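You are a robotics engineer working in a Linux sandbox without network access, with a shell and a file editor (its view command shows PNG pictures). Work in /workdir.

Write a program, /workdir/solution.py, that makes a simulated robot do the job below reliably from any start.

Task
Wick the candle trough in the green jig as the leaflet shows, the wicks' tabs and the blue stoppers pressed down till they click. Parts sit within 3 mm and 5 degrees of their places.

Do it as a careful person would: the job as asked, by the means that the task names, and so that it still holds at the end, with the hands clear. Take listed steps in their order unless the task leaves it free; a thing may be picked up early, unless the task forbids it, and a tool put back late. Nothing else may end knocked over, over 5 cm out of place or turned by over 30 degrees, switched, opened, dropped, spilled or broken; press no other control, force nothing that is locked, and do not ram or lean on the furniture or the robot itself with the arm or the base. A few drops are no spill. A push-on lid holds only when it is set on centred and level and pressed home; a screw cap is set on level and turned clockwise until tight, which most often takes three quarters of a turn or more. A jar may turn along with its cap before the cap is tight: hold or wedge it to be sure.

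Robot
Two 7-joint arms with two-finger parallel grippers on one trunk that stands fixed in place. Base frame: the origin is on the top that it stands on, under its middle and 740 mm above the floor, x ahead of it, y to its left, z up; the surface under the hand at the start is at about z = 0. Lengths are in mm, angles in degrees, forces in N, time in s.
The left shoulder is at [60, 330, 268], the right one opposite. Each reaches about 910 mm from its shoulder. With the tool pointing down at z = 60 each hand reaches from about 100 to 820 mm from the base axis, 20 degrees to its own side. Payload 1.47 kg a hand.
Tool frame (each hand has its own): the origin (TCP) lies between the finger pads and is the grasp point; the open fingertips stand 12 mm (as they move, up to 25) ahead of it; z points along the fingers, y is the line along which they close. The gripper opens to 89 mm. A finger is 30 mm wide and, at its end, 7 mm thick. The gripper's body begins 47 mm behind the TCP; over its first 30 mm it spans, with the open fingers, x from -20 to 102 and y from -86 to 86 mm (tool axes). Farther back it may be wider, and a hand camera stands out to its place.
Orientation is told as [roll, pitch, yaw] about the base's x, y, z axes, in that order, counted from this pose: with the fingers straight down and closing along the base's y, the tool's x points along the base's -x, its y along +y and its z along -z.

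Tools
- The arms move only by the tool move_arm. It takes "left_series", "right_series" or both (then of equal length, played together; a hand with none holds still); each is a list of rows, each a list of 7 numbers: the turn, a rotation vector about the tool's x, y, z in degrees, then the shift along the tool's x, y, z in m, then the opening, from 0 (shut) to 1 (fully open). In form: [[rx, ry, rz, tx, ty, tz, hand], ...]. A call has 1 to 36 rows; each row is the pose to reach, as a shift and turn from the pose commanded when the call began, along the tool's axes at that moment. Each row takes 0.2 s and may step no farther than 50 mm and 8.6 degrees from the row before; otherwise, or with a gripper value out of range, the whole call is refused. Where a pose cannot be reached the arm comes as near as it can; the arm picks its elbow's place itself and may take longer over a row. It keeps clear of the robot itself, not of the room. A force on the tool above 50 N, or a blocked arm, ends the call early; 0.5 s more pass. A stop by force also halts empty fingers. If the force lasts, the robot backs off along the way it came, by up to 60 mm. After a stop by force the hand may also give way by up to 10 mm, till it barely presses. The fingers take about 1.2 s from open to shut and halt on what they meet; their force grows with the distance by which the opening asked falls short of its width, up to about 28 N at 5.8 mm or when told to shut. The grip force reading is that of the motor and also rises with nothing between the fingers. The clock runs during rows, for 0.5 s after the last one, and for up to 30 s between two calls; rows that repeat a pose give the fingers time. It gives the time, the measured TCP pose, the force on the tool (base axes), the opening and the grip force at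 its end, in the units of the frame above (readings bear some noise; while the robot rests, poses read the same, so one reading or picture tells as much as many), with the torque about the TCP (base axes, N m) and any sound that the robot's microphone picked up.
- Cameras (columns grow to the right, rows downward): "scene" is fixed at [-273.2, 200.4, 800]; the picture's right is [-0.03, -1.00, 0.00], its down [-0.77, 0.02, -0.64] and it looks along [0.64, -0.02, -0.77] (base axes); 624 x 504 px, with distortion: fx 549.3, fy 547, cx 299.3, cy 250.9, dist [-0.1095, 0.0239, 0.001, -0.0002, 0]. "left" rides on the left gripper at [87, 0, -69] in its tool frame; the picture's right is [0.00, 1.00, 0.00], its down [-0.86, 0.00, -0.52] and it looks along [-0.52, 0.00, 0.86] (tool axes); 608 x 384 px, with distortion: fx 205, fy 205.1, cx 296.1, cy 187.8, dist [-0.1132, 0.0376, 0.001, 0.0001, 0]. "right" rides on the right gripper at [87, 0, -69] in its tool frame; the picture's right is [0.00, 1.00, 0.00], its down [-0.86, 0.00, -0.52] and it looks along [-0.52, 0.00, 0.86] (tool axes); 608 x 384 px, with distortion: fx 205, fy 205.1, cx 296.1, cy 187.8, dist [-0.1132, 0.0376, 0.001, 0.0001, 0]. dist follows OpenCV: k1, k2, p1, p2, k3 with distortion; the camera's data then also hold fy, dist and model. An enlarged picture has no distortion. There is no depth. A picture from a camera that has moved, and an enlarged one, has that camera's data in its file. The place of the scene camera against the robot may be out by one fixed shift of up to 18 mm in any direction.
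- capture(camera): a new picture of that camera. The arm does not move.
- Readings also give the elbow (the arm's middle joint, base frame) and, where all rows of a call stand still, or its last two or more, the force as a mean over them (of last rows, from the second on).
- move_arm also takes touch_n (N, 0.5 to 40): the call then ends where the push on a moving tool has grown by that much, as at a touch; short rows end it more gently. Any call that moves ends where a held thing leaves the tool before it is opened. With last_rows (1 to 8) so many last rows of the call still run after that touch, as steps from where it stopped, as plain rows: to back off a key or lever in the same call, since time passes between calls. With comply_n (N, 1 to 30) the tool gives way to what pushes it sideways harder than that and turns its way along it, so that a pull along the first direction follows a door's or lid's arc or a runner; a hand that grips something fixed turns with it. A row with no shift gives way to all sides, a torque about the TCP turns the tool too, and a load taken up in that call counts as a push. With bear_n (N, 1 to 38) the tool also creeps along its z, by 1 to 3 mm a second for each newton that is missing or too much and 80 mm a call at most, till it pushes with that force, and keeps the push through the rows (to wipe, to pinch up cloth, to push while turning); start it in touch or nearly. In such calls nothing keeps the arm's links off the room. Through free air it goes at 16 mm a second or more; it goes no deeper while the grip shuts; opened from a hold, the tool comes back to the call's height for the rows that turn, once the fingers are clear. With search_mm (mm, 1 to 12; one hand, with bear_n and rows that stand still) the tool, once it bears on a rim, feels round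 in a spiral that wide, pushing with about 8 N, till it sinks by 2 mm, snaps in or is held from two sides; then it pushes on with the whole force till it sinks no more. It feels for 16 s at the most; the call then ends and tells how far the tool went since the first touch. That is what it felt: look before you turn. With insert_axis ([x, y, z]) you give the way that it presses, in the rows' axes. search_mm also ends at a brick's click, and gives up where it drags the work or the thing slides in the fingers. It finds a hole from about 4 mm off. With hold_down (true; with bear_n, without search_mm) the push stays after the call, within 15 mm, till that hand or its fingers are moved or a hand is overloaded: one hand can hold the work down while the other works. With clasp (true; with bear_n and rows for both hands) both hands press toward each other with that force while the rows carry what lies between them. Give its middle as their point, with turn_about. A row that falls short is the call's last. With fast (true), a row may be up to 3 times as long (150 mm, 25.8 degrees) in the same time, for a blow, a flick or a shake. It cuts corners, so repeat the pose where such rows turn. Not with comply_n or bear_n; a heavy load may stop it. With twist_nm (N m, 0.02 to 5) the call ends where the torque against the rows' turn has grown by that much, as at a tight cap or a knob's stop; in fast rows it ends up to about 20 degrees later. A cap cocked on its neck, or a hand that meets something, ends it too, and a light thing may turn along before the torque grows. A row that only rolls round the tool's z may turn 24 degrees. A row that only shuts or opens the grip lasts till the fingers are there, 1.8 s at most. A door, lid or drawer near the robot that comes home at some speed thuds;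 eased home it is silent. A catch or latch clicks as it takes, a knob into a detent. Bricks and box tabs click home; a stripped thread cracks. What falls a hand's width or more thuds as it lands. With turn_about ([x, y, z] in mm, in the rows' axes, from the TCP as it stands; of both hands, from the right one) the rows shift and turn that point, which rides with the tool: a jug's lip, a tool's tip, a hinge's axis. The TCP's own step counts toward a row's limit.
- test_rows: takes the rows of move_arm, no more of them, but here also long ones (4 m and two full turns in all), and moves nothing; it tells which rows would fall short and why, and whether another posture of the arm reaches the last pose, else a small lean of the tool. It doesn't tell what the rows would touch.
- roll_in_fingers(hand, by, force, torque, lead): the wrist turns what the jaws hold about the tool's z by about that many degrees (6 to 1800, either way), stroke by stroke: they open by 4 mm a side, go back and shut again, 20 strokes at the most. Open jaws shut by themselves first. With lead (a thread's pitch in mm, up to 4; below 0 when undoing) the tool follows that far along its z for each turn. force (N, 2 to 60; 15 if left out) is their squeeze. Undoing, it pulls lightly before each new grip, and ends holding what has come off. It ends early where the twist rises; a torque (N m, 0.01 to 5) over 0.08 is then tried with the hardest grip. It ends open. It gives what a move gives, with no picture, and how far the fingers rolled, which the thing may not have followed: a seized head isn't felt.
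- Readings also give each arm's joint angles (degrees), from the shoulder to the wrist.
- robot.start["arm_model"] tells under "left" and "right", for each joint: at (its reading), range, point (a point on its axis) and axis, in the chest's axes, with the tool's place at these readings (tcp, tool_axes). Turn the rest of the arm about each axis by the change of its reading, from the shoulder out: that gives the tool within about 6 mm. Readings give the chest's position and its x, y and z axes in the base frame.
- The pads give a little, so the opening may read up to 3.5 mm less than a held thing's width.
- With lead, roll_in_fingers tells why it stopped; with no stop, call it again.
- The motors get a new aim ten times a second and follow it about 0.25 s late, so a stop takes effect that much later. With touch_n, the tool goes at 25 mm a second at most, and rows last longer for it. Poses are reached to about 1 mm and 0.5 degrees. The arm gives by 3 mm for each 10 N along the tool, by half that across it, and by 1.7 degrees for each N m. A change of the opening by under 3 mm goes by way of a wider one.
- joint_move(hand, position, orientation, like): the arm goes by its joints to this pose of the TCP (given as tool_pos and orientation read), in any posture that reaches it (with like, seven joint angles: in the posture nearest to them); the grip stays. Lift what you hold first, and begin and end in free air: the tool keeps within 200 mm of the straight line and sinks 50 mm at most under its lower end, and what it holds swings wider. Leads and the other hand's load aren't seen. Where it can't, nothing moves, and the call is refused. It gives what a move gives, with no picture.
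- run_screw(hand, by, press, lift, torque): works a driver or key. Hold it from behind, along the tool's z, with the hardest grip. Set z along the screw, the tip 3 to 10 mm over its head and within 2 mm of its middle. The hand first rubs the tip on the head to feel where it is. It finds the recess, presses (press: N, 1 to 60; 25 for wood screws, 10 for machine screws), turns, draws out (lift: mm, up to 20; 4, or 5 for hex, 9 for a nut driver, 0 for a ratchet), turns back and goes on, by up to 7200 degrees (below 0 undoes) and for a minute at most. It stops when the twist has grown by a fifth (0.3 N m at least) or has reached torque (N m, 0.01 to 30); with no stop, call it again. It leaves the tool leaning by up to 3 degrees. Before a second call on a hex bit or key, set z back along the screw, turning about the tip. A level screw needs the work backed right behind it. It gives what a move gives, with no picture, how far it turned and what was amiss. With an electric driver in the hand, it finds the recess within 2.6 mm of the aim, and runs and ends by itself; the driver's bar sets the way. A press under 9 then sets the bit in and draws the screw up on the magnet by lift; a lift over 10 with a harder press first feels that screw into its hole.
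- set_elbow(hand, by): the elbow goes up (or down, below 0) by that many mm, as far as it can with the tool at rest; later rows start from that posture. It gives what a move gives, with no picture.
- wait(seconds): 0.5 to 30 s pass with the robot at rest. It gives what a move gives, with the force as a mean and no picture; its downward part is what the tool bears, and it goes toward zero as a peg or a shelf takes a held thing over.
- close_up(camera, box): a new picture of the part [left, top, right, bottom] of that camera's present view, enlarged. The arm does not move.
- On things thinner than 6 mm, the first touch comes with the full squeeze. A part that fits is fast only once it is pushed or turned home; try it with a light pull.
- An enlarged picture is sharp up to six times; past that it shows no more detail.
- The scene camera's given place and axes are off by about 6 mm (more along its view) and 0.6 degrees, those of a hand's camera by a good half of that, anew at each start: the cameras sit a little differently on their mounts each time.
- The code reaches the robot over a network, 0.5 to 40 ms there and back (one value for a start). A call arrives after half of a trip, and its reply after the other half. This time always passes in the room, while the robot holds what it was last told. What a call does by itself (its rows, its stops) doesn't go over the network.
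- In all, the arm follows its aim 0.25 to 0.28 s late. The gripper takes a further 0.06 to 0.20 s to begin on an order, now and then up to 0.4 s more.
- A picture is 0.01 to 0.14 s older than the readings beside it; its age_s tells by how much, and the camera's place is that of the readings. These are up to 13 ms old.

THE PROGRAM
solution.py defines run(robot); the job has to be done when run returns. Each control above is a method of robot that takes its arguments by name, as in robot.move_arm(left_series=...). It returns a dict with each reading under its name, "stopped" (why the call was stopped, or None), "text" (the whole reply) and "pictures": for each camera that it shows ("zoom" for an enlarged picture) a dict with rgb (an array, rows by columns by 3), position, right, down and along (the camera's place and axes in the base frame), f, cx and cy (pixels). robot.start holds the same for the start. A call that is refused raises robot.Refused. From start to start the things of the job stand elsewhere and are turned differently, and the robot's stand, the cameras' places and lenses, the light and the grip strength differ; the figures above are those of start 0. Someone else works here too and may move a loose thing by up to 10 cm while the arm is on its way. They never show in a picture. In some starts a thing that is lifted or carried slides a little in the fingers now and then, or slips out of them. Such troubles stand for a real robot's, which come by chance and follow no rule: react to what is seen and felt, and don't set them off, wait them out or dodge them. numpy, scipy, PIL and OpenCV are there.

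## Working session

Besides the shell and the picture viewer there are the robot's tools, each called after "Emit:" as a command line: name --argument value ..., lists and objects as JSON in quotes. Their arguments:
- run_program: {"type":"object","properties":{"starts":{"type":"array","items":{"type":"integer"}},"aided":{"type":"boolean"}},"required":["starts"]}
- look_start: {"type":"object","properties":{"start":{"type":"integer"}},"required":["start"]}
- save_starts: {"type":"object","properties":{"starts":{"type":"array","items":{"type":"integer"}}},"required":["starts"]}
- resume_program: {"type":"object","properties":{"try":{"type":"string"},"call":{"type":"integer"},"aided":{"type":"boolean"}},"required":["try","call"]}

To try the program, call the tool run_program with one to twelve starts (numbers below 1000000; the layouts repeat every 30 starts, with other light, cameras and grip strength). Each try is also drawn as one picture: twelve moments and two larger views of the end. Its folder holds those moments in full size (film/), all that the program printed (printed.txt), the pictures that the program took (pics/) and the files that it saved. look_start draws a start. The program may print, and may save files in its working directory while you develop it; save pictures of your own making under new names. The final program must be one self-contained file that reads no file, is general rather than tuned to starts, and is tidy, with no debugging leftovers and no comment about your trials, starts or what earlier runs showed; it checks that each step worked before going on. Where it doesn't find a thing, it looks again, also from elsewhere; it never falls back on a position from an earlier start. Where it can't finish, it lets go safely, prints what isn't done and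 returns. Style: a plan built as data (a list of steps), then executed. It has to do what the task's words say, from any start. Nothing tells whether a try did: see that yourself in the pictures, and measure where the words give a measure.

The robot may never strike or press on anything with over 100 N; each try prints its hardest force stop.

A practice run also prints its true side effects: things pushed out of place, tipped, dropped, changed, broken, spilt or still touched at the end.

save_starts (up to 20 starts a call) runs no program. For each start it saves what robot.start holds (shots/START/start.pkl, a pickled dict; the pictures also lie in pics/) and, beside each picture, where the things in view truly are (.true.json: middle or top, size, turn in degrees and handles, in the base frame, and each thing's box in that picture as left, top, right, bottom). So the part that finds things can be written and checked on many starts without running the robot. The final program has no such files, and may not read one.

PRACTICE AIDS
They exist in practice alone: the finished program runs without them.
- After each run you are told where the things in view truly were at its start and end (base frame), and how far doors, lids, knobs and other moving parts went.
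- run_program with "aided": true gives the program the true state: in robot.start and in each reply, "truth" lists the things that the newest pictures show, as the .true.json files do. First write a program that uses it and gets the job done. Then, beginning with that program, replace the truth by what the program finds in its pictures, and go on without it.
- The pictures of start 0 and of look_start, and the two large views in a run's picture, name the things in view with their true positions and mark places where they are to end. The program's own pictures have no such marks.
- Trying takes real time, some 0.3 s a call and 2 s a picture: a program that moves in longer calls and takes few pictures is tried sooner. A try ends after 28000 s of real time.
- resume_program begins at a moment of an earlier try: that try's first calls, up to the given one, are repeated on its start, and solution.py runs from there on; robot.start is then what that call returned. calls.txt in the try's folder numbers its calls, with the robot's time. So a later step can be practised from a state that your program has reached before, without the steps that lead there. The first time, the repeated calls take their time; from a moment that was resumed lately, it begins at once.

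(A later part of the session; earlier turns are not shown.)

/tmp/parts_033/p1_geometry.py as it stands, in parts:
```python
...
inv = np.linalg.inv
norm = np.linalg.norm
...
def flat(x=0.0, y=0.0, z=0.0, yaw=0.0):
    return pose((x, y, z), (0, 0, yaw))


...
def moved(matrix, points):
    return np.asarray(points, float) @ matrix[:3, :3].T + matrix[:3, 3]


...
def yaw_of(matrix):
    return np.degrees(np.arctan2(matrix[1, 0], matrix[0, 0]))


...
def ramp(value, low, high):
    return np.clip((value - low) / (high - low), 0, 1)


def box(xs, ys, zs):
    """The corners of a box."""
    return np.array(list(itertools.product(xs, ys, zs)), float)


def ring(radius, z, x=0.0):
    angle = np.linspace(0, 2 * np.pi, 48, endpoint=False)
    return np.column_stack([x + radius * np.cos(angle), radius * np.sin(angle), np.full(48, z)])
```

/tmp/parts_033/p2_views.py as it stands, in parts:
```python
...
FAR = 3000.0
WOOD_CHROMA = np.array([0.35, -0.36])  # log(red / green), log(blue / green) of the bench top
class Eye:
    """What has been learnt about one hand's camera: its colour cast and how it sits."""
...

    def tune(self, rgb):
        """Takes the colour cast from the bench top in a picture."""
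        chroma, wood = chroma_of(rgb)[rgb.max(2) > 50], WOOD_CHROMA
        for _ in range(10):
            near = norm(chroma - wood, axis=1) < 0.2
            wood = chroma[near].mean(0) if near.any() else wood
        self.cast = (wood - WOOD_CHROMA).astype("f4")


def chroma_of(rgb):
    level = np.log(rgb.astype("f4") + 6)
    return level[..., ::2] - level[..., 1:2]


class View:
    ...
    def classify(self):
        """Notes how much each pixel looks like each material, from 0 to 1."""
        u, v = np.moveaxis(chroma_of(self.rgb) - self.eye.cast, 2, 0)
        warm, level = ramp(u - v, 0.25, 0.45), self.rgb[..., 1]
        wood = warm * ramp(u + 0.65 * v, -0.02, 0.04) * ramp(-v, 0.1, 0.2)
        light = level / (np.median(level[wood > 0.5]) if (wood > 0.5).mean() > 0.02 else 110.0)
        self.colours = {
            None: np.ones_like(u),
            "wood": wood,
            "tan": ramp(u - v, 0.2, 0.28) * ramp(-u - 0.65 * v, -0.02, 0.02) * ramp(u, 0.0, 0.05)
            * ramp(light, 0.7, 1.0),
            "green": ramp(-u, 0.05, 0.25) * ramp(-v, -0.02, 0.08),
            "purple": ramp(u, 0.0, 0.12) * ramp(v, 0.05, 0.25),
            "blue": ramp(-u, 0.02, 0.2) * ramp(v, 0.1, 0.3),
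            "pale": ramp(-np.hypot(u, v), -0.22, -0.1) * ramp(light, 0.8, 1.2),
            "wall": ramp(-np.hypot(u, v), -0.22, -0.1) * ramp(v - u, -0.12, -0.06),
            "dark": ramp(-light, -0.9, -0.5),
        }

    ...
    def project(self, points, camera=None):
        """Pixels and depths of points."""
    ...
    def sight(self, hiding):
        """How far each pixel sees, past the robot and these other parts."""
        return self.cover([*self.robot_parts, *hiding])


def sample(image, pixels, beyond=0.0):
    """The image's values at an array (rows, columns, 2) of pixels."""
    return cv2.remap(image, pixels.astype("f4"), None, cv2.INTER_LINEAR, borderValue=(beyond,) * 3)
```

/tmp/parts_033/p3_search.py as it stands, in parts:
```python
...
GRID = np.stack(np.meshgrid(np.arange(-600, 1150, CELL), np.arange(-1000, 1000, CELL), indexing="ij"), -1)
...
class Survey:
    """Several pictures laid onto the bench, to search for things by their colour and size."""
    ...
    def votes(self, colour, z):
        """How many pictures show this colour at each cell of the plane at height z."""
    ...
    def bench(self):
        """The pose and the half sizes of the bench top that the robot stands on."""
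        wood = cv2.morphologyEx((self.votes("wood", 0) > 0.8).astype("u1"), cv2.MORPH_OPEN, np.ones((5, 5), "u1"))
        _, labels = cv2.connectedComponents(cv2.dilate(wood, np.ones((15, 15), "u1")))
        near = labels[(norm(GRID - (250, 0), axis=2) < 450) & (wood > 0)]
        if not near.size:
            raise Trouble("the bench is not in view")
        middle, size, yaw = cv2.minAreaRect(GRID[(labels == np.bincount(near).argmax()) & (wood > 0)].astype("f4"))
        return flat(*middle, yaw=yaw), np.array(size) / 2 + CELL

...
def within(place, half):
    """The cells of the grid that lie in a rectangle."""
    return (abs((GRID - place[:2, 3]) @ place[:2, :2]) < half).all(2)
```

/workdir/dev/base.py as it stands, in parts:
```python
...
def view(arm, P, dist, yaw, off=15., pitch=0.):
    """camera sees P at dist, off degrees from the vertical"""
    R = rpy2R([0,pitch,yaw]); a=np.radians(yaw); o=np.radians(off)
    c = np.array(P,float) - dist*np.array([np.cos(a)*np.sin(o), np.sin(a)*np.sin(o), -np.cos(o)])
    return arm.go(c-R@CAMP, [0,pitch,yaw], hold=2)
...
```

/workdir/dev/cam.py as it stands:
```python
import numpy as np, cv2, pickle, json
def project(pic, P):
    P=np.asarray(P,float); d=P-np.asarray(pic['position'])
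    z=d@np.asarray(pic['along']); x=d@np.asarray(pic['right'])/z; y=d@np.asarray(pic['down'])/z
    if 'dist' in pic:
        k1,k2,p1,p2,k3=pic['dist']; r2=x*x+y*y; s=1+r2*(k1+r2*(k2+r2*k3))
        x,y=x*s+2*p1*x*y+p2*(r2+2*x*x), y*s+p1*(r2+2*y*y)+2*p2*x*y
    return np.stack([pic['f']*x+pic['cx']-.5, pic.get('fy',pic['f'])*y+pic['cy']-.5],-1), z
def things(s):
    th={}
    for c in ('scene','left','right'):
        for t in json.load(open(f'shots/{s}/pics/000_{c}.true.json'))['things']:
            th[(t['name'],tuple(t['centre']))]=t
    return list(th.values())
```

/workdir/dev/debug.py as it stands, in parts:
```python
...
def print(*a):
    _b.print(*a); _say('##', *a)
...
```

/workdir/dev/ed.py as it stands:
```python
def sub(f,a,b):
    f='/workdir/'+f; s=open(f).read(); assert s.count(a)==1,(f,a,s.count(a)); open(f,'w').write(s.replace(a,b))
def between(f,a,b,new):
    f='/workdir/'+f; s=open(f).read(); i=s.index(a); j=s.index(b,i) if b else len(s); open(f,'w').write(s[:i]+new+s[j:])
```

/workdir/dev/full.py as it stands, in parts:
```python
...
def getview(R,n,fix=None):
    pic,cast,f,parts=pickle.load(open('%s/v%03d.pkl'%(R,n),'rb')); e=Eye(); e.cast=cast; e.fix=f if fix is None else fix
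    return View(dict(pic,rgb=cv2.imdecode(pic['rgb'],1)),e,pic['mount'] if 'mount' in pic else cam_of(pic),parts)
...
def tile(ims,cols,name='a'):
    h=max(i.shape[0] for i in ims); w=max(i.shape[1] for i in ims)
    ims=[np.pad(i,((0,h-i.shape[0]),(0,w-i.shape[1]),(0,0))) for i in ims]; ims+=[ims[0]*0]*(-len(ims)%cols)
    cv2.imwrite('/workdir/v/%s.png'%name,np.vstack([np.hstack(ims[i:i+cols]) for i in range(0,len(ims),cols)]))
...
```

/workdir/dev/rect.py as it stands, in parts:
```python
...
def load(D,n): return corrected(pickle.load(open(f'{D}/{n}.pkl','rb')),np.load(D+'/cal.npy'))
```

View /workdir/v/a.png

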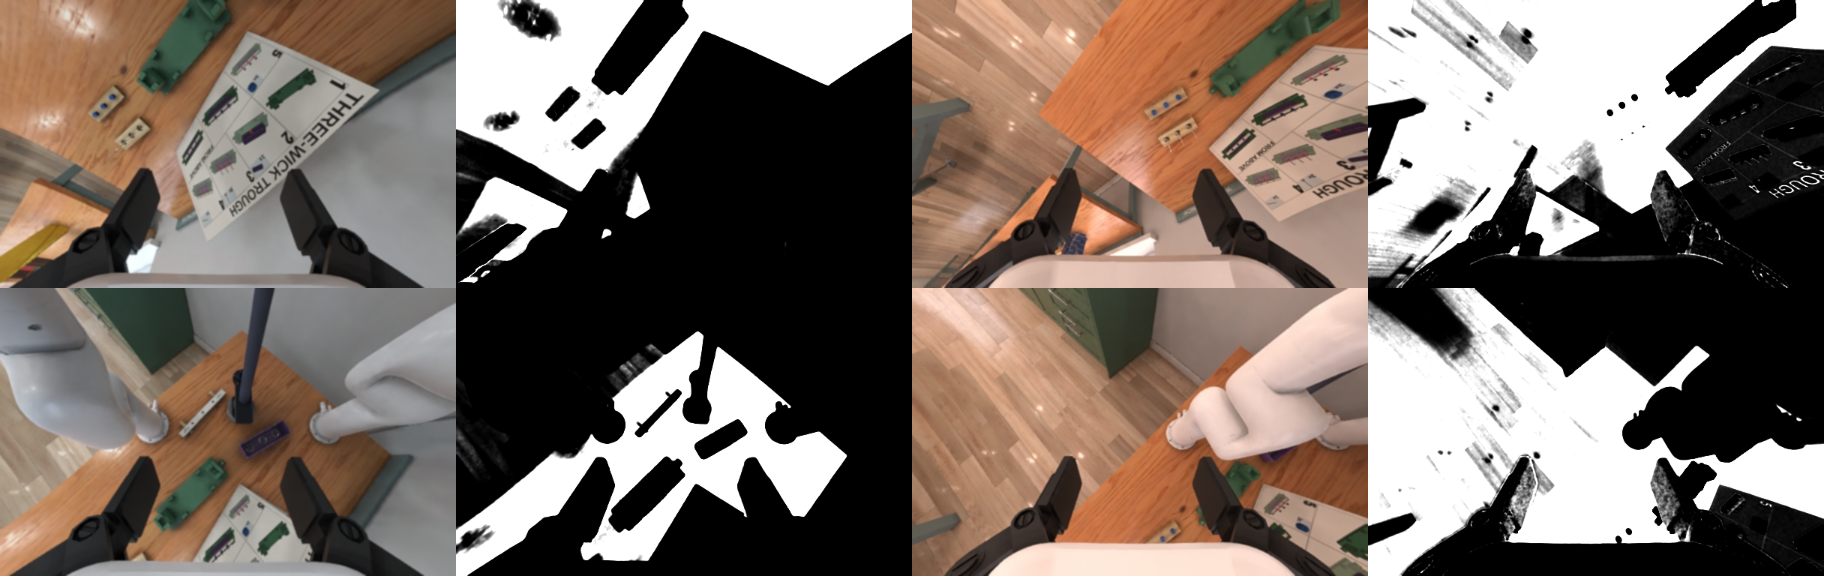

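View /workdir/v/b.png

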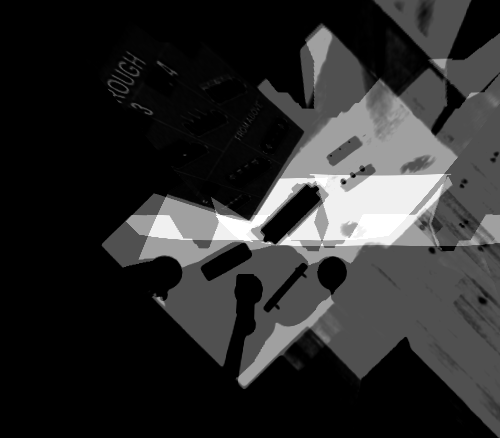

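```bash
cd /workdir && cat > /tmp/s44.py <<'EOF'
exec(open('/workdir/dev/full.py').read())
for f in sorted(glob.glob('/workdir/runs/03[013]_start*/s010.pkl')):
    snap=pickle.load(open(f,'rb')); B=snap['bench']; h=snap['half']
    if h[0]<h[1]: B=B@flat(yaw=90); h=h[::-1]
    L=snap['things'][0]['place']
    if L[:3,1]@B[:3,1]<0: B=B@flat(yaw=180)
    print(f.split('/')[3],h.round(),'robot',(inv(B)[:2,3]).round(),'yaw %.0f'%yaw_of(B),'walls',[moved(inv(B),inv(w[0])[:3,3])[:2].round().tolist() for w in snap['walls']],[x['eye']['cast'] for x in snap['hands']], 'jig',(inv(B)@snap['things'][1]['place'])[:2,3].round())
EOF
python /tmp/s44.py | sed 's/array//g;s/, dtype=float32//g'; cat dev/data.py; ls shots
```

```text
030_start1 [639. 411.] robot [-332. -124.] yaw -45 walls [[-0.0, 911.0], [-1139.0, 0.0]] [([-0.01,  0.02]), ([-0.02,  0.  ])] jig [-10. -40.]
030_start12 [637. 412.] robot [ 369. -124.] yaw -135 walls [[-1137.0, -0.0], [-0.0, 912.0]] [([0., 0.]), ([-0.01,  0.02])] jig [ -4. -43.]
030_start13 [632. 408.] robot [-331. -122.] yaw -45 walls [[-0.0, 908.0], [-1132.0, -0.0]] [([ 0.04, -0.01]), ([ 0.01, -0.  ])] jig [ -3. -37.]
030_start15 [632. 412.] robot [ 369. -135.] yaw -134 walls [[-1132.0, 0.0], [-0.0, 912.0]] [([ 0.07, -0.05]), ([0.03, 0.02])] jig [  3. -41.]
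030_start16 [626. 409.] robot [ 273. -131.] yaw -135 walls [[-1126.0, -0.0], [0.0, 909.0]] [([ 0.02, -0.02]), ([ 0.03, -0.03])] jig [ -6. -41.]
030_start17 [624. 408.] robot [  72. -228.] yaw -90 walls [[-1124.0, -0.0], [-0.0, 908.0]] [([-0.03,  0.01]), ([0.01, 0.  ])] jig [ -4. -40.]
030_start18 [634. 409.] robot [ 173. -230.] yaw -90 walls [[0.0, 909.0], [-1134.0, -0.0]] [([ 0.02, -0.01]), ([ 0.06, -0.03])] jig [  2. -41.]
030_start19 [631. 410.] robot [ 372. -134.] yaw -134 walls [[-1131.0, -0.0], [-0.0, 910.0]] [([ 0.05, -0.01]), ([-0.01,  0.02])] jig [ -3. -40.]
030_start3 [632. 408.] robot [ 373. -132.] yaw -135 walls [[-1132.0, -0.0], [-0.0, 908.0]] [([-0.02,  0.01]), ([ 0.02, -0.02])] jig [ -0. -40.]
030_start4 [632. 410.] robot [ 376. -132.] yaw -135 walls [[-1132.0, 0.0], [-0.0, 910.0]] [([ 0.05, -0.04]), ([-0.02,  0.01])] jig [ -6. -44.]
030_start6 [640. 416.] robot [ 371. -123.] yaw -135 walls [[-1140.0, -0.0], [-0.0, 916.0]] [([ 0.04, -0.02]), ([ 0.04, -0.  ])] jig [ -3. -38.]
030_start9 [631. 410.] robot [ 370. -124.] yaw -135 walls [[-1131.0, 0.0], [-0.0, 910.0]] [([ 0.05, -0.05]), ([ 0.02, -0.01])] jig [ -1. -37.]
031_start0 [634. 414.] robot [ 376. -121.] yaw -135 walls [[-1134.0, 0.0], [0.0, 914.0]] [([ 0.01, -0.  ]), ([ 0.06, -0.06])] jig [ -1. -35.]
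031_start11 [638. 411.] robot [ 384. -128.] yaw -135 walls [[-1138.0, -0.0], [-0.0, 911.0]] [([-0.02,  0.02]), ([ 0.02, -0.01])] jig [  8. -45.]
031_start12 [636. 413.] robot [ 369. -123.] yaw -135 walls [[-1136.0, 0.0], [-0.0, 913.0]] [([0., 0.]), ([-0.01,  0.02])] jig [ -4. -44.]
031_start14 [629. 408.] robot [ 368. -124.] yaw -135 walls [[-1129.0, 0.0], [-0.0, 908.0]] [([ 0.03, -0.02]), ([-0.03,  0.01])] jig [ -8. -37.]
031_start17 [628. 408.] robot [  76. -228.] yaw -90 walls [[-1128.0, -0.0], [-0.0, 908.0]] [([-0.03,  0.01]), ([0.01, 0.  ])] jig [  0. -40.]
031_start19 [631. 410.] robot [ 372. -135.] yaw -134 walls [[-1131.0, -0.0], [0.0, 910.0]] [([ 0.05, -0.01]), ([-0.01,  0.02])] jig [ -3. -40.]
031_start2 [634. 409.] robot [ 375. -129.] yaw -135 walls [[-1134.0, -0.0], [-0.0, 909.0]] [([0.02, 0.06]), ([0.01, 0.01])] jig [ -1. -40.]
031_start3 [632. 408.] robot [ 373. -133.] yaw -135 walls [[-1132.0, 0.0], [-0.0, 908.0]] [([-0.02,  0.01]), ([ 0.02, -0.02])] jig [  0. -42.]
031_start6 [639. 416.] robot [ 372. -123.] yaw -135 walls [[-1139.0, -0.0], [-0.0, 916.0]] [([ 0.04, -0.02]), ([ 0.04, -0.  ])] jig [ -4. -35.]
031_start7 [636. 409.] robot [ 176. -132.] yaw -135 walls [[-1136.0, 0.0], [0.0, 909.0]] [([ 0.13, -0.06]), ([ 0., -0.])] jig [ -4. -41.]
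031_start8 [633. 410.] robot [ 369. -134.] yaw -134 walls [[-1133.0, -0.0], [-0.0, 910.0]] [([ 0.04, -0.03]), ([ 0.01, -0.01])] jig [ -3. -40.]
031_start9 [630. 410.] robot [ 369. -126.] yaw -135 walls [[-1130.0, 0.0], [-0.0, 910.0]] [([ 0.05, -0.05]), ([ 0.02, -0.01])] jig [ -1. -38.]
033_start31 [632. 413.] robot [-328. -132.] yaw -45 walls [[-0.0, 913.0], [-1132.0, 0.0]] [([ 0.  , -0.01]), ([ 0.02, -0.02])] jig [ -3. -44.]
033_start32 [628. 411.] robot [ 369. -130.] yaw -135 walls [[-1128.0, 0.0], [-0.0, 911.0]] [([ 0.01, -0.03]), ([ 0.03, -0.04])] jig [ -1. -40.]
033_start34 [629. 410.] robot [ 379. -132.] yaw -135 walls [[-1129.0, 0.0], [-0.0, 910.0]] [([ 0.06, -0.05]), ([ 0.02, -0.  ])] jig [ -6. -41.]
033_start35 [629. 408.] robot [ 372. -127.] yaw -135 walls [[-1129.0, 0.0], [-0.0, 908.0]] [([ 0.03, -0.05]), ([-0.  , -0.02])] jig [ -3. -36.]
033_start37 [632. 409.] robot [ 166. -129.] yaw -135 walls [[-1132.0, 0.0], [0.0, 909.0]] [([-0.02,  0.  ]), ([ 0.03, -0.02])] jig [-12. -41.]
033_start41 [630. 410.] robot [ 371. -129.] yaw -134 walls [[-1130.0, 0.0], [-0.0, 910.0]] [([ 0.03, -0.05]), ([ 0.03, -0.03])] jig [-13. -40.]
033_start42 [627. 406.] robot [ 372. -128.] yaw -135 walls [[-1127.0, 0.0], [-0.0, 906.0]] [([0.02, 0.01]), ([ 0.01, -0.03])] jig [ -4. -42.]
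033_start43 [918. 878.] robot [ 86. 274.] yaw 90 walls [[1418.0, 0.0], [-0.0, 1378.0], [-1418.0, -0.0], [0.0, -1378.0]] [([-0.01,  0.01]), ([-0.14,  0.21])] jig [-402.  730.]
033_start45 [633. 411.] robot [ 372. -115.] yaw -135 walls [[-1133.0, 0.0], [-0.0, 911.0]] [([ 0.01, -0.02]), ([ 0.04, -0.03])] jig [ -4. -30.]
033_start46 [626. 406.] robot [ 272. -130.] yaw -135 walls [[-1126.0, -0.0], [-0.0, 906.0]] [([ 0.02, -0.01]), ([ 0.04, -0.01])] jig [  3. -42.]
033_start47 [631. 409.] robot [  69. -222.] yaw -90 walls [[0.0, 909.0], [-1131.0, 0.0]] [([-0.03,  0.03]), ([-0.01,  0.03])] jig [ -6. -37.]
033_start48 [629. 407.] robot [ 171. -232.] yaw -90 walls [[-0.0, 907.0], [-1129.0, -0.0]] [([0.03, 0.  ]), ([-0.01, -0.  ])] jig [ -8. -39.]
import sys; sys.path.insert(0,'/workdir/dev')
from cam import *
import glob,os
def survey(s):
    """start dict, list of pics (with cam), truth list"""
    f=glob.glob('/workdir/runs/01[012]_start%d/survey.pkl'%s)
    d=pickle.load(open(f[0],'rb')); st=d['start']
    pics=[dict(p,cam=c,tag='start',read=st) for c,p in st['pictures'].items()]+d['pics']
    th={}
    for r in [st]+[p['read'] for p in d['pics']]:
        for t in r.get('truth',[]): th[(t['name'],tuple(t['centre']))]=t
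    return st,pics,list(th.values())
SS=[0,1,3,7,11,13,14,16,17,18]
def place(t,P):
    a=np.radians(t['yaw']); R=np.array([[np.cos(a),-np.sin(a),0],[np.sin(a),np.cos(a),0],[0,0,1]])
    return np.asarray(P,float)@R.T+[t['centre'][0],t['centre'][1],0]
0
1
11
12
13
14
15
16
17
18
19
2
3
4
5
6
7
8
9
```

Emit:
save_starts --starts '[60,61,62,63,64,65,66,67,68,69,71,72,73,74,75,76,77,78,79,91]'

```text
shots/60: start.pkl, pics/000_scene.true.json, pics/000_right.true.json, pics/000_left.true.json
shots/61: start.pkl, pics/000_scene.true.json, pics/000_right.true.json, pics/000_left.true.json
shots/62: start.pkl, pics/000_scene.true.json, pics/000_right.true.json, pics/000_left.true.json
start 63: the simulator could not run this start; take another
shots/64: start.pkl, pics/000_scene.true.json, pics/000_right.true.json, pics/000_left.true.json
shots/65: start.pkl, pics/000_scene.true.json, pics/000_right.true.json, pics/000_left.true.json
shots/66: start.pkl, pics/000_scene.true.json, pics/000_right.true.json, pics/000_left.true.json
shots/67: start.pkl, pics/000_scene.true.json, pics/000_right.true.json, pics/000_left.true.json
shots/68: start.pkl, pics/000_scene.true.json, pics/000_right.true.json, pics/000_left.true.json
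shots/69: start.pkl, pics/000_scene.true.json, pics/000_right.true.json, pics/000_left.true.json
shots/71: start.pkl, pics/000_scene.true.json, pics/000_right.true.json, pics/000_left.true.json
shots/72: start.pkl, pics/000_scene.true.json, pics/000_right.true.json, pics/000_left.true.json
shots/73: start.pkl, pics/000_scene.true.json, pics/000_right.true.json, pics/000_left.true.json
shots/74: start.pkl, pics/000_scene.true.json, pics/000_right.true.json, pics/000_left.true.json
shots/75: start.pkl, pics/000_scene.true.json, pics/000_right.true.json, pics/000_left.true.json
shots/76: start.pkl, pics/000_scene.true.json, pics/000_right.true.json, pics/000_left.true.json
shots/77: start.pkl, pics/000_scene.true.json, pics/000_right.true.json, pics/000_left.true.json
shots/78: start.pkl, pics/000_scene.true.json, pics/000_right.true.json, pics/000_left.true.json
shots/79: start.pkl, pics/000_scene.true.json, pics/000_right.true.json, pics/000_left.true.json
shots/91: start.pkl, pics/000_scene.true.json, pics/000_right.true.json, pics/000_left.true.json
```

```bash
cd /workdir && grep -h "fit001" runs/033_*/log.txt | cut -c1-100; cat > dev/t_cast.py <<'EOF'
exec(open('/workdir/dev/full.py').read())
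def tune2(views):
    points = np.dstack([GRID, np.zeros(GRID.shape[:2])])[norm(GRID - (200, 0), axis=2) < 300][None]
    rgb = np.vstack([sample(view.rgb, view.project(points)[0])[0] for view in views])
    chroma = chroma_of(rgb[rgb.max(1) > 50])
    warmth = chroma[:, 0] - chroma[:, 1]
    wood = np.median(chroma[warmth >= np.percentile(warmth, 80)], axis=0)
    for _ in range(10):
        near=norm(chroma - wood, axis=1) < 0.2
        wood = chroma[near].mean(0)
    return (wood - WOOD_CHROMA).astype("f4"),near.mean(),near.sum()
for R in sorted(glob.glob('/workdir/runs/03[13]_start*')):
    V=[getview(R,k) for k in (3,4,5,6)]
    snap=pickle.load(open((R if '43' not in R else '/workdir/runs/030_start13')+'/s010.pkl','rb')); B,h=snap['bench'],snap['half']
    old=[x['eye']['cast'] for x in pickle.load(open(R+'/s010.pkl','rb'))['hands']]
    line=R.split('/')[-1]
    for k in (0,1):
        c,share,n=tune2(V[k::2]); line+=' | old %s new %s %.2f'%(old[k],c,share)
        P=np.dstack([GRID,np.zeros(GRID.shape[:2])]); ins=within(B,h-15); out=within(B,h+300)&~within(B,h+20)
        W=[[],[]]
        for v in V[k::2]:
            px,d=v.project(P); rgb=sample(v.rgb,px); ok=(rgb.max(2)>50)&(d>20); ch=chroma_of(rgb)-c; w=ch[...,0]-ch[...,1]
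            W[0].append(w[ok&ins&(w>.25)]); W[1].append(w[ok&out&(w>.15)&(moved(inv(B),P)[...,:2]@B[:2,:2].T@np.zeros(2)==0)])
        line+=' bench %s floor %s'%(np.percentile(np.concatenate(W[0]),[10,50]),np.percentile(np.r_[np.concatenate(W[1]),0],[50,80]))
    print(line.replace('  ',' '))
EOF
python dev/t_cast.py
```

```text
  36   fit001 leaflet q0.81 [550.81  21.64   0.  ] y-48.2 l0.0 d [2.81 1.64 0.  ] 
  29   fit001 leaflet q0.69 [551.94 -11.62   0.  ] y-144.5 l0.0 d [-0.06  0.38  0.  ] 
  23   fit001 leaflet q0.64 [522.55 -30.78   0.  ] y-142.5 l0.0 d [-5.45 -2.78  0.  ] 
  25   fit001 leaflet q0.60 [607.98  29.34   0.  ] y-132.0 l0.0 d [-4.02 -6.66  0.  ] 
  30   fit001 leaflet q0.65 [426.43 -54.82   0.  ] y-132.6 l0.0 d [-1.57  1.18  0.  ] 
  30   fit001 leaflet q0.49 [595.6   56.21   0.  ] y-136.0 l0.0 d [-0.4  -3.79  0.  ] 
  33   fit001 leaflet q0.75 [566.6  102.88   0.  ] y-127.8 l0.0 d [-1.4  -5.12  0.  ] 
  42   fit001 leaflet q0.03 [ 284.03 -246.47    0.  ] y131.6 l0.0 d [0.03 1.53 0.  ] 
  32   fit001 leaflet q0.53 [551.31 -13.92   0.  ] y-129.8 l0.0 d [-0.69 -1.92  0.  ] 
  33   fit001 leaflet q0.82 [469.41 -36.49   0.  ] y-145.7 l0.0 d [-2.59  3.51  0.  ] 
  31   fit001 leaflet q0.69 [512.92  49.97   0.  ] y-85.7 l0.0 d [ 0.92 -2.03  0.  ] 
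  29   fit001 leaflet q0.50 [466.42 102.2    0.  ] y-73.5 l0.0 d [-1.58 -1.8   0.  ] 
031_start0 | old [ 0.01 -0. ] new [0.  0.02] 0.44 bench [0.52 0.75] floor [0.26 0.31] | old [ 0.06 -0.06] new [ 0.06 -0.06] 0.51 bench [0.53 0.7 ] floor [0.22 0.26]
031_start11 | old [-0.02 0.02] new [-0.02 0.03] 0.69 bench [0.54 0.73] floor [0.25 0.3 ] | old [ 0.02 -0.01] new [ 0.03 -0.02] 0.76 bench [0.58 0.69] floor [0.21 0.24]
031_start12 | old [0. 0.] new [-0.  0.02] 0.65 bench [0.53 0.74] floor [0.26 0.31] | old [-0.01 0.02] new [-0.  0.01] 0.77 bench [0.56 0.69] floor [0.21 0.24]
031_start14 | old [ 0.03 -0.02] new [0.02 0.01] 0.37 bench [0.52 0.76] floor [0.28 0.33] | old [-0.03 0.01] new [-0.03 0.01] 0.47 bench [0.51 0.72] floor [0.26 0.29]
031_start17 | old [-0.03 0.01] new [-0.03 0.01] 0.65 bench [0.37 0.71] floor [0.22 0.26] | old [0.01 0. ] new [ 0.02 -0.02] 0.75 bench [0.53 0.69] floor [0.23 0.32]
031_start19 | old [ 0.05 -0.01] new [0.03 0.02] 0.53 bench [0.5 0.76] floor [0.26 0.3 ] | old [-0.01 0.02] new [-0.  0.02] 0.72 bench [0.54 0.71] floor [0.22 0.26]
031_start2 | old [0.02 0.06] new [-0.  0.09] 0.54 bench [0.5 0.76] floor [0.27 0.32] | old [0.01 0.01] new [0.01 0.01] 0.73 bench [0.57 0.71] floor [0.22 0.26]
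031_start3 | old [-0.02 0.01] new [-0.03 0.02] 0.59 bench [0.57 0.74] floor [0.26 0.31] | old [ 0.02 -0.02] new [ 0.02 -0.02] 0.62 bench [0.56 0.7 ] floor [0.22 0.25]
031_start6 | old [ 0.04 -0.02] new [0.02 0.02] 0.47 bench [0.51 0.77] floor [0.28 0.33] | old [ 0.04 -0. ] new [ 0.03 -0.01] 0.58 bench [0.53 0.72] floor [0.23 0.28]
031_start7 | old [ 0.13 -0.06] new [ 0.13 -0.07] 0.56 bench [0.55 0.7 ] floor [0.21 0.28] | old [ 0. -0.] new [ 0.01 -0.02] 0.53 bench [0.5 0.69] floor [0.2 0.23]
031_start8 | old [ 0.04 -0.03] new [ 0.04 -0.02] 0.72 bench [0.55 0.73] floor [0.26 0.31] | old [ 0.01 -0.01] new [ 0.02 -0.02] 0.79 bench [0.59 0.7 ] floor [0.22 0.25]
031_start9 | old [ 0.05 -0.05] new [ 0.03 -0.02] 0.53 bench [0.58 0.76] floor [0.27 0.32] | old [ 0.02 -0.01] new [ 0.02 -0.02] 0.66 bench [0.54 0.71] floor [0.22 0.27]
033_start31 | old [ 0.  -0.01] new [ 0.03 -0.04] 0.72 bench [0.44 0.67] floor [0.23 0.45] | old [ 0.02 -0.02] new [ 0.04 -0.03] 0.58 bench [0.52 0.69] floor [0.21 0.25]
033_start32 | old [ 0.01 -0.03] new [-0.01 0.02] 0.51 bench [0.48 0.78] floor [0.28 0.32] | old [ 0.03 -0.04] new [ 0.03 -0.04] 0.68 bench [0.56 0.72] floor [0.24 0.28]
033_start34 | old [ 0.06 -0.05] new [ 0.06 -0.05] 0.65 bench [0.58 0.73] floor [0.25 0.3 ] | old [ 0.02 -0. ] new [ 0.02 -0. ] 0.63 bench [0.52 0.71] floor [0.26 0.29]
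033_start35 | old [ 0.03 -0.05] new [ 0.01 -0.02] 0.63 bench [0.52 0.76] floor [0.26 0.32] | old [-0.  -0.02] new [-0.  -0.02] 0.78 bench [0.54 0.72] floor [0.24 0.27]
033_start37 | old [-0.02 0. ] new [-0.01 -0. ] 0.53 bench [0.56 0.7 ] floor [0.22 0.29] | old [ 0.03 -0.02] new [ 0.04 -0.04] 0.50 bench [0.48 0.69] floor [0.21 0.24]
033_start41 | old [ 0.03 -0.05] new [ 0.03 -0.04] 0.71 bench [0.55 0.73] floor [0.25 0.31] | old [ 0.03 -0.03] new [ 0.03 -0.03] 0.78 bench [0.59 0.7 ] floor [0.21 0.24]
033_start42 | old [0.02 0.01] new [0.02 0.01] 0.66 bench [0.57 0.72] floor [0.24 0.29] | old [ 0.01 -0.03] new [ 0.02 -0.04] 0.79 bench [0.59 0.7 ] floor [0.2 0.24]
033_start43 | old [-0.01 0.01] new [ 0.02 -0.01] 0.56 bench [0.45 0.68] floor [0.23 0.33] | old [-0.14 0.21] new [ 0.18 -0.1 ] 0.30 bench [0.48 0.69] floor [0.22 0.26]
033_start45 | old [ 0.01 -0.02] new [-0.02 0.01] 0.33 bench [0.47 0.78] floor [0.31 0.34] | old [ 0.04 -0.03] new [ 0.04 -0.04] 0.72 bench [0.54 0.7 ] floor [0.22 0.25]
033_start46 | old [ 0.02 -0.01] new [ 0.02 -0. ] 0.54 bench [0.56 0.73] floor [0.25 0.31] | old [ 0.04 -0.01] new [ 0.05 -0.02] 0.57 bench [0.52 0.69] floor [0.22 0.25]
033_start47 | old [-0.03 0.03] new [-0.03 0.02] 0.70 bench [0.39 0.71] floor [0.23 0.27] | old [-0.01 0.03] new [0.  0.01] 0.68 bench [0.51 0.7 ] floor [0.24 0.33]
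033_start48 | old [0.03 0. ] new [0.02 0.01] 0.58 bench [0.35 0.72] floor [0.23 0.27] | old [-0.01 -0. ] new [-0.  -0.02] 0.72 bench [0.52 0.7 ] floor [0.24 0.32]
```

Emit:
save_starts --starts '[90,92,93,94,95,96,97,98,99,101,102,103,104,105,106,107,108,109,120,121]'

```text
shots/90: start.pkl, pics/000_scene.true.json, pics/000_right.true.json, pics/000_left.true.json
shots/92: start.pkl, pics/000_scene.true.json, pics/000_right.true.json, pics/000_left.true.json
shots/93: start.pkl, pics/000_scene.true.json, pics/000_right.true.json, pics/000_left.true.json
shots/94: start.pkl, pics/000_scene.true.json, pics/000_right.true.json, pics/000_left.true.json
shots/95: start.pkl, pics/000_scene.true.json, pics/000_right.true.json, pics/000_left.true.json
shots/96: start.pkl, pics/000_scene.true.json, pics/000_right.true.json, pics/000_left.true.json
shots/97: start.pkl, pics/000_scene.true.json, pics/000_right.true.json, pics/000_left.true.json
shots/98: start.pkl, pics/000_scene.true.json, pics/000_right.true.json, pics/000_left.true.json
shots/99: start.pkl, pics/000_scene.true.json, pics/000_right.true.json, pics/000_left.true.json
shots/101: start.pkl, pics/000_scene.true.json, pics/000_right.true.json, pics/000_left.true.json
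shots/102: start.pkl, pics/000_scene.true.json, pics/000_right.true.json, pics/000_left.true.json
shots/103: start.pkl, pics/000_scene.true.json, pics/000_right.true.json, pics/000_left.true.json
shots/104: start.pkl, pics/000_scene.true.json, pics/000_right.true.json, pics/000_left.true.json
shots/105: start.pkl, pics/000_scene.true.json, pics/000_right.true.json, pics/000_left.true.json
shots/106: start.pkl, pics/000_scene.true.json, pics/000_right.true.json, pics/000_left.true.json
shots/107: start.pkl, pics/000_scene.true.json, pics/000_right.true.json, pics/000_left.true.json
shots/108: start.pkl, pics/000_scene.true.json, pics/000_right.true.json, pics/000_left.true.json
shots/109: start.pkl, pics/000_scene.true.json, pics/000_right.true.json, pics/000_left.true.json
shots/120: start.pkl, pics/000_scene.true.json, pics/000_right.true.json, pics/000_left.true.json
shots/121: start.pkl, pics/000_scene.true.json, pics/000_right.true.json, pics/000_left.true.json
```

```bash
cd /workdir && cat > /tmp/c.py <<'EOF'
exec(open('/workdir/dev/full.py').read())
rows=[];ims=[]
for f in glob.glob('/workdir/shots/*/start.pkl'):
    st=pickle.load(open(f,'rb'))
    for side in('left','right'):
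        im=st['pictures'][side]['rgb']; b=im[372:382,200:400].reshape(-1,3).astype('f4')
        c=chroma_of(b).mean(0); rows.append((int(f.split('/')[3]),side[0]=='r',*c,b[:,1].mean(),np.median(im[...,1]),(im.max(2)>=254).mean(),st['pictures'][side]['f'])); ims.append(im[:,:,::-1])
rows=np.array(rows); print(len(rows)); print(np.percentile(rows[:,2:],[0,5,25,50,75,95,100],axis=0))
idx=[rows[:,2].argmin(),rows[:,2].argmax(),rows[:,3].argmin(),rows[:,3].argmax(),rows[:,4].argmin(),rows[:,4].argmax(),rows[:,5].argmin(),rows[:,6].argmax()]
print(rows[idx]); tile([cv2.resize(ims[i],None,fx=.6,fy=.6) for i in idx],4)
EOF
python /tmp/c.py
```

```text
116
[[ -0.03  -0.09 126.79  92.     0.   205.  ]
 [ -0.02  -0.04 146.88 102.     0.   205.  ]
 [  0.01  -0.02 165.65 113.     0.   205.  ]
 [  0.03  -0.   177.13 120.     0.   205.  ]
 [  0.04   0.01 191.39 128.     0.   205.  ]
 [  0.07   0.03 211.25 139.25   0.   205.  ]
 [  0.19   0.07 236.81 147.     0.02 205.  ]]
[[ 68.     1.    -0.03   0.04 219.67 147.     0.   205.  ]
 [ 68.     0.     0.19  -0.08 165.74 107.     0.   205.  ]
 [ 71.     0.     0.06  -0.09 172.13 110.     0.   205.  ]
 [  2.     0.     0.02   0.07 174.76 110.     0.   205.  ]
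 [  2.     1.     0.04  -0.01 126.79 105.     0.   205.  ]
 [109.     0.     0.03   0.02 236.81 142.     0.02 205.  ]
 [ 66.     0.     0.06   0.   160.92  92.     0.   205.  ]
 [109.     0.     0.03   0.02 236.81 142.     0.02 205.  ]]
```

View /workdir/v/a.png

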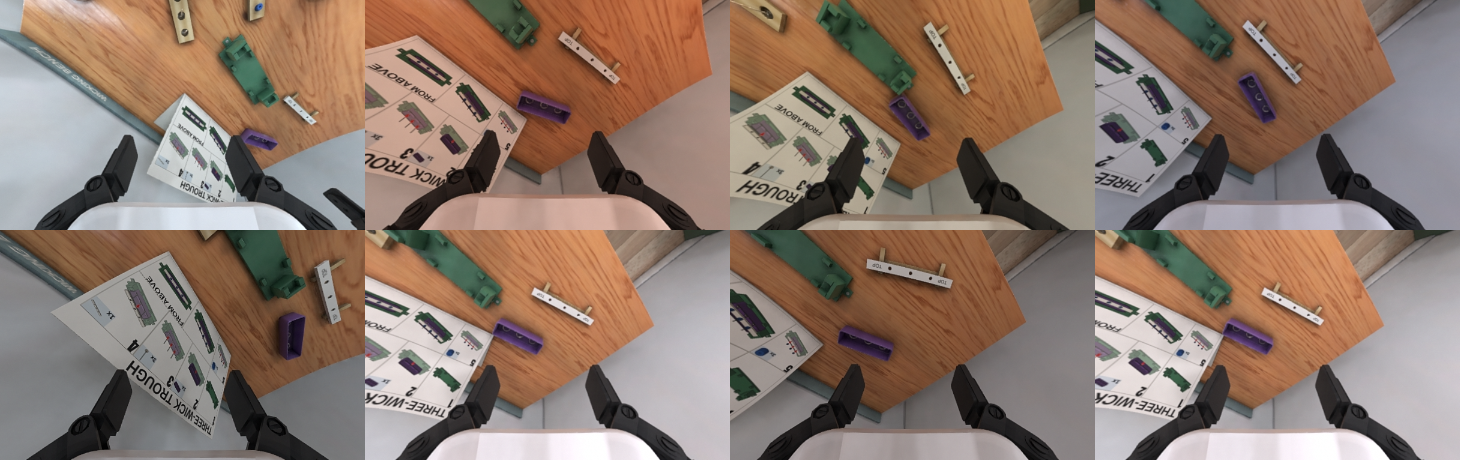

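```bash
cd /workdir && cat > /tmp/e.py <<'EOF'
exec(open('/workdir/dev/ed.py').read())
between('parts/p2_views.py',"    def tune(self, rgb):","def chroma_of",
'''    def tune(self, views):
        """Takes the colour cast from the bench top, which is the warmest colour just ahead of the robot's foot."""
        points = np.array([ring(radius, 0, 200) for radius in range(10, 300, 4)])
        rgb = np.vstack([sample(view.rgb, view.project(points)[0]) for view in views])
        chroma = chroma_of(rgb[rgb.max(2) > 50])
        warmth = chroma[:, 0] - chroma[:, 1]
        wood = chroma[np.argsort(warmth)[int(0.9 * len(warmth))]]
        for _ in range(10):
            wood = chroma[norm(chroma - wood, axis=1) < 0.2].mean(0)
        self.cast = (wood - WOOD_CHROMA).astype("f4")
        for view in views:
            view.classify()


''')
sub('parts/p2_views.py','''            "wood": wood,
''','''            "wood": wood,
            "bench": wood * ramp(u - v, 0.45, 0.55),
''')
sub('parts/p3_search.py','''self.votes("wood", 0) > 0.8''','''self.votes("bench", 0) > 0.6''')
EOF
python /tmp/e.py; cat > dev/t_cast.py <<'EOF'
exec(open('/workdir/dev/full.py').read())
for R in sorted(glob.glob('/workdir/runs/03[13]_start*')):
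    V=[getview(R,k) for k in (3,4,5,6)]
    for k in (0,1):
        e=Eye()
        for v in V[k::2]: v.eye=e
        e.tune(V[k::2])
    S=Survey(V); B,h=S.bench()
    for v in V:
        c=chroma_of(v.rgb)-v.eye.cast; v.colours['w']=np.clip(c[...,0]-c[...,1],-.2,.5)
    wall,seen,w=S.votes('wall',0),S.votes(None,0),S.votes('w',0); o=[]
    for turn, (ahead, across) in zip((0, 90, 180, 270), (h, h[::-1]) * 2):
        strip = within(B @ flat(yaw=turn) @ flat(ahead) @ flat(110), (80, across)); ok=strip&(seen>.9)
        o.append((round(float(wall[strip].sum()/(seen[strip].sum()+1e-6)),2),round(float(np.median((w/(seen+1e-6))[ok])),2) if ok.any() else None,int(seen[strip].sum())))
    print(R.split('/')[-1],V[0].eye.cast,V[1].eye.cast,np.sort(h).round(),sorted(o)[::-1])
EOF
python dev/t_cast.py
```

```text
031_start0 [-0.01  0.03] [ 0.07 -0.07] [409. 631.] [(1.0, 0.01, 8139), (0.86, -0.02, 18142), (0.28, 0.15, 11637), (0.21, 0.17, 15973)]
031_start11 [-0.03  0.04] [ 0.03 -0.03] [408. 636.] [(1.0, -0.0, 7293), (0.89, 0.01, 19356), (0.31, 0.1, 12185), (0.22, 0.15, 17072)]
031_start12 [-0.01  0.02] [0. 0.] [410. 633.] [(1.0, 0.0, 7892), (0.89, 0.01, 18740), (0.28, 0.16, 11263), (0.19, 0.17, 17151)]
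031_start14 [-0.02  0.02] [-0.03  0.01] [407. 628.] [(0.84, 0.04, 9964), (0.75, 0.02, 19387), (0.3, 0.18, 10634), (0.17, 0.21, 19360)]
031_start17 [-0.03  0.01] [ 0.02 -0.02] [405. 627.] [(1.0, -0.01, 7465), (0.93, 0.01, 20341), (0.33, 0.2, 10977), (0.22, 0.14, 20067)]
031_start19 [0.01 0.02] [-0.01  0.02] [409. 629.] [(0.99, 0.02, 9965), (0.86, 0.0, 18060), (0.39, 0.15, 8129), (0.2, 0.19, 20067)]
031_start2 [-0.01  0.1 ] [0. 0.] [408. 632.] [(0.97, 0.02, 11186), (0.84, 0.01, 18731), (0.31, 0.13, 11096), (0.2, 0.2, 18821)]
031_start3 [-0.04  0.03] [ 0.02 -0.03] [405. 629.] [(1.0, 0.02, 7863), (0.91, 0.01, 20530), (0.29, 0.21, 12123), (0.23, 0.18, 18158)]
031_start6 [0.01 0.03] [ 0.03 -0.01] [414. 638.] [(0.98, 0.02, 10870), (0.84, 0.01, 19041), (0.38, 0.13, 9865), (0.2, 0.21, 20874)]
031_start7 [ 0.13 -0.08] [ 0.01 -0.02] [408. 632.] [(1.0, -0.04, 10814), (0.96, -0.01, 24588), (0.26, 0.19, 8773), (0.22, 0.14, 18162)]
031_start8 [ 0.02 -0.02] [ 0.02 -0.02] [409. 631.] [(1.0, -0.01, 9790), (0.9, 0.01, 20145), (0.31, 0.2, 18680), (0.25, 0.23, 11423)]
031_start9 [ 0.01 -0.01] [ 0.02 -0.02] [408. 628.] [(0.99, 0.02, 10922), (0.82, 0.03, 18930), (0.34, 0.15, 9663), (0.2, 0.21, 21292)]
033_start31 [ 0.03 -0.04] [ 0.04 -0.03] [408. 629.] [(0.95, -0.05, 9897), (0.93, -0.01, 19674), (0.4, 0.12, 12359), (0.17, 0.18, 20819)]
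033_start32 [-0.03  0.03] [ 0.03 -0.04] [410. 628.] [(0.86, 0.04, 10830), (0.77, 0.03, 17093), (0.28, 0.21, 7154), (0.17, 0.21, 21663)]
033_start34 [ 0.05 -0.04] [ 0.02 -0.01] [408. 626.] [(1.0, -0.0, 9344), (0.92, 0.03, 20453), (0.35, 0.12, 18843), (0.31, 0.14, 12279)]
033_start35 [ 0.01 -0.01] [-0.01 -0.02] [405. 628.] [(0.97, 0.01, 11103), (0.83, 0.03, 18618), (0.36, 0.14, 10410), (0.16, 0.19, 20237)]
033_start37 [-0.01 -0.01] [ 0.04 -0.04] [407. 628.] [(1.0, -0.03, 9051), (0.99, 0.0, 24052), (0.29, 0.2, 9339), (0.2, 0.13, 17356)]
033_start41 [ 0.02 -0.04] [ 0.04 -0.04] [409. 627.] [(1.0, -0.02, 9981), (0.93, 0.01, 21147), (0.32, 0.17, 11686), (0.3, 0.16, 16962)]
033_start42 [0.02 0.01] [ 0.02 -0.04] [404. 623.] [(1.0, -0.03, 9091), (0.97, -0.01, 22157), (0.29, 0.18, 11482), (0.28, 0.15, 18834)]
033_start43 [ 0.02 -0.01] [ 0.18 -0.1 ] [411. 631.] [(0.94, 0.0, 17431), (0.94, -0.05, 8283), (0.44, 0.08, 12381), (0.27, 0.19, 21499)]
033_start45 [-0.04  0.01] [ 0.05 -0.05] [410. 632.] [(0.82, 0.03, 11150), (0.79, 0.0, 16102), (0.27, 0.2, 9314), (0.11, 0.25, 23035)]
033_start46 [0.01 0.01] [ 0.05 -0.02] [404. 625.] [(1.0, -0.01, 8924), (0.95, 0.0, 20113), (0.31, 0.12, 10794), (0.18, 0.19, 17175)]
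033_start47 [-0.03  0.02] [-0.    0.01] [404. 628.] [(1.0, -0.01, 7445), (0.95, 0.01, 20911), (0.37, 0.19, 11691), (0.23, 0.18, 20512)]
033_start48 [0.01 0.  ] [-0.01 -0.02] [405. 626.] [(1.0, -0.01, 9785), (0.98, 0.01, 21010), (0.35, 0.22, 9531), (0.15, 0.18, 18245)]
```

```bash
cd /workdir && cat > /tmp/c2.py <<'EOF'
exec(open('/workdir/dev/full.py').read())
rows=[]
for R in sorted(glob.glob('/workdir/runs/03[13]_start*')):
    if '43' in R: continue
    V=[getview(R,k) for k in (3,4,5,6)]; snap=pickle.load(open(R+'/s010.pkl','rb'))
    for k in (0,1):
        e=Eye()
        for v in V[k::2]: v.eye=e
        e.tune(V[k::2]); old=snap['hands'][k]['eye']['cast']
        body=np.mean([chroma_of(v.rgb[372:382,200:400]).mean((0,1)) for v in V[k::2]],0)
        ch=np.vstack([chroma_of(v.rgb)[v.rgb.max(2)>50] for v in V[k::2]])-e.cast; w=ch[:,0]-ch[:,1]
        hy=ch[(norm(ch-WOOD_CHROMA,axis=1)<0.25)&(w>.45)].mean(0)-WOOD_CHROMA+e.cast
        col=[]
        for t in snap['things']:
            if t['name']=='stopper holder':
                P=moved(t['place'],box(np.linspace(-60,60,30),(-14,14),(14,)))[None]
                for v in V[k::2]:
                    px,d=v.project(P); c=sample(v.rgb,px)[0]; ok=(sample(v.sight(()),px)[0]==FAR); c=chroma_of(c[ok]); c=c[norm(c-e.cast-(.1,-.22),axis=1)<.15]
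                    if len(c)>25: col.append(np.median(c,0))
        if col: rows.append(np.r_[np.mean(col,0),old,e.cast,body,hy])
r=np.array(rows); print(len(r))
for n,c in (('old',r[:,2:4]),('new',r[:,4:6]),('body',r[:,6:8]),('hy',r[:,8:]),('new+body',(r[:,4:6]+r[:,6:8])/2)):
    d=r[:,:2]-c; print(n,'tan',(d.mean(0)*100),d.std(0)*100,'hue',100*(d@(1,.65)).mean().round(3),100*(d@(1,.65)).std().round(3),100*(d@(1,.65)).max().round(3),'warm',100*(d@(1,-1)).min().round(3),'body',(r[:,6:8]-c).std(0)*100)
EOF
python /tmp/c2.py
```

```text
42
old tan [ 12.79 -22.37] [0.96 1.4 ] hue -1.7000000000000002 0.7000000000000001 0.8999999999999999 warm 30.099999999999998 body [0.72 0.79]
new tan [ 13.07 -22.39] [1.83 1.97] hue -1.5 1.0 1.7000000000000002 warm 28.1 body [1.28 1.82]
body tan [ 13.43 -23.93] [1.27 1.5 ] hue -2.1 0.8999999999999999 1.3 warm 31.900000000000002 body [0. 0.]
hy tan [ 12.78 -22.33] [0.99 1.34] hue -1.7000000000000002 0.8 1.0 warm 29.9 body [0.62 0.71]
new+body tan [ 13.25 -23.16] [1.44 1.49] hue -1.7999999999999998 0.8999999999999999 1.5 warm 30.8 body [0.64 0.91]
```

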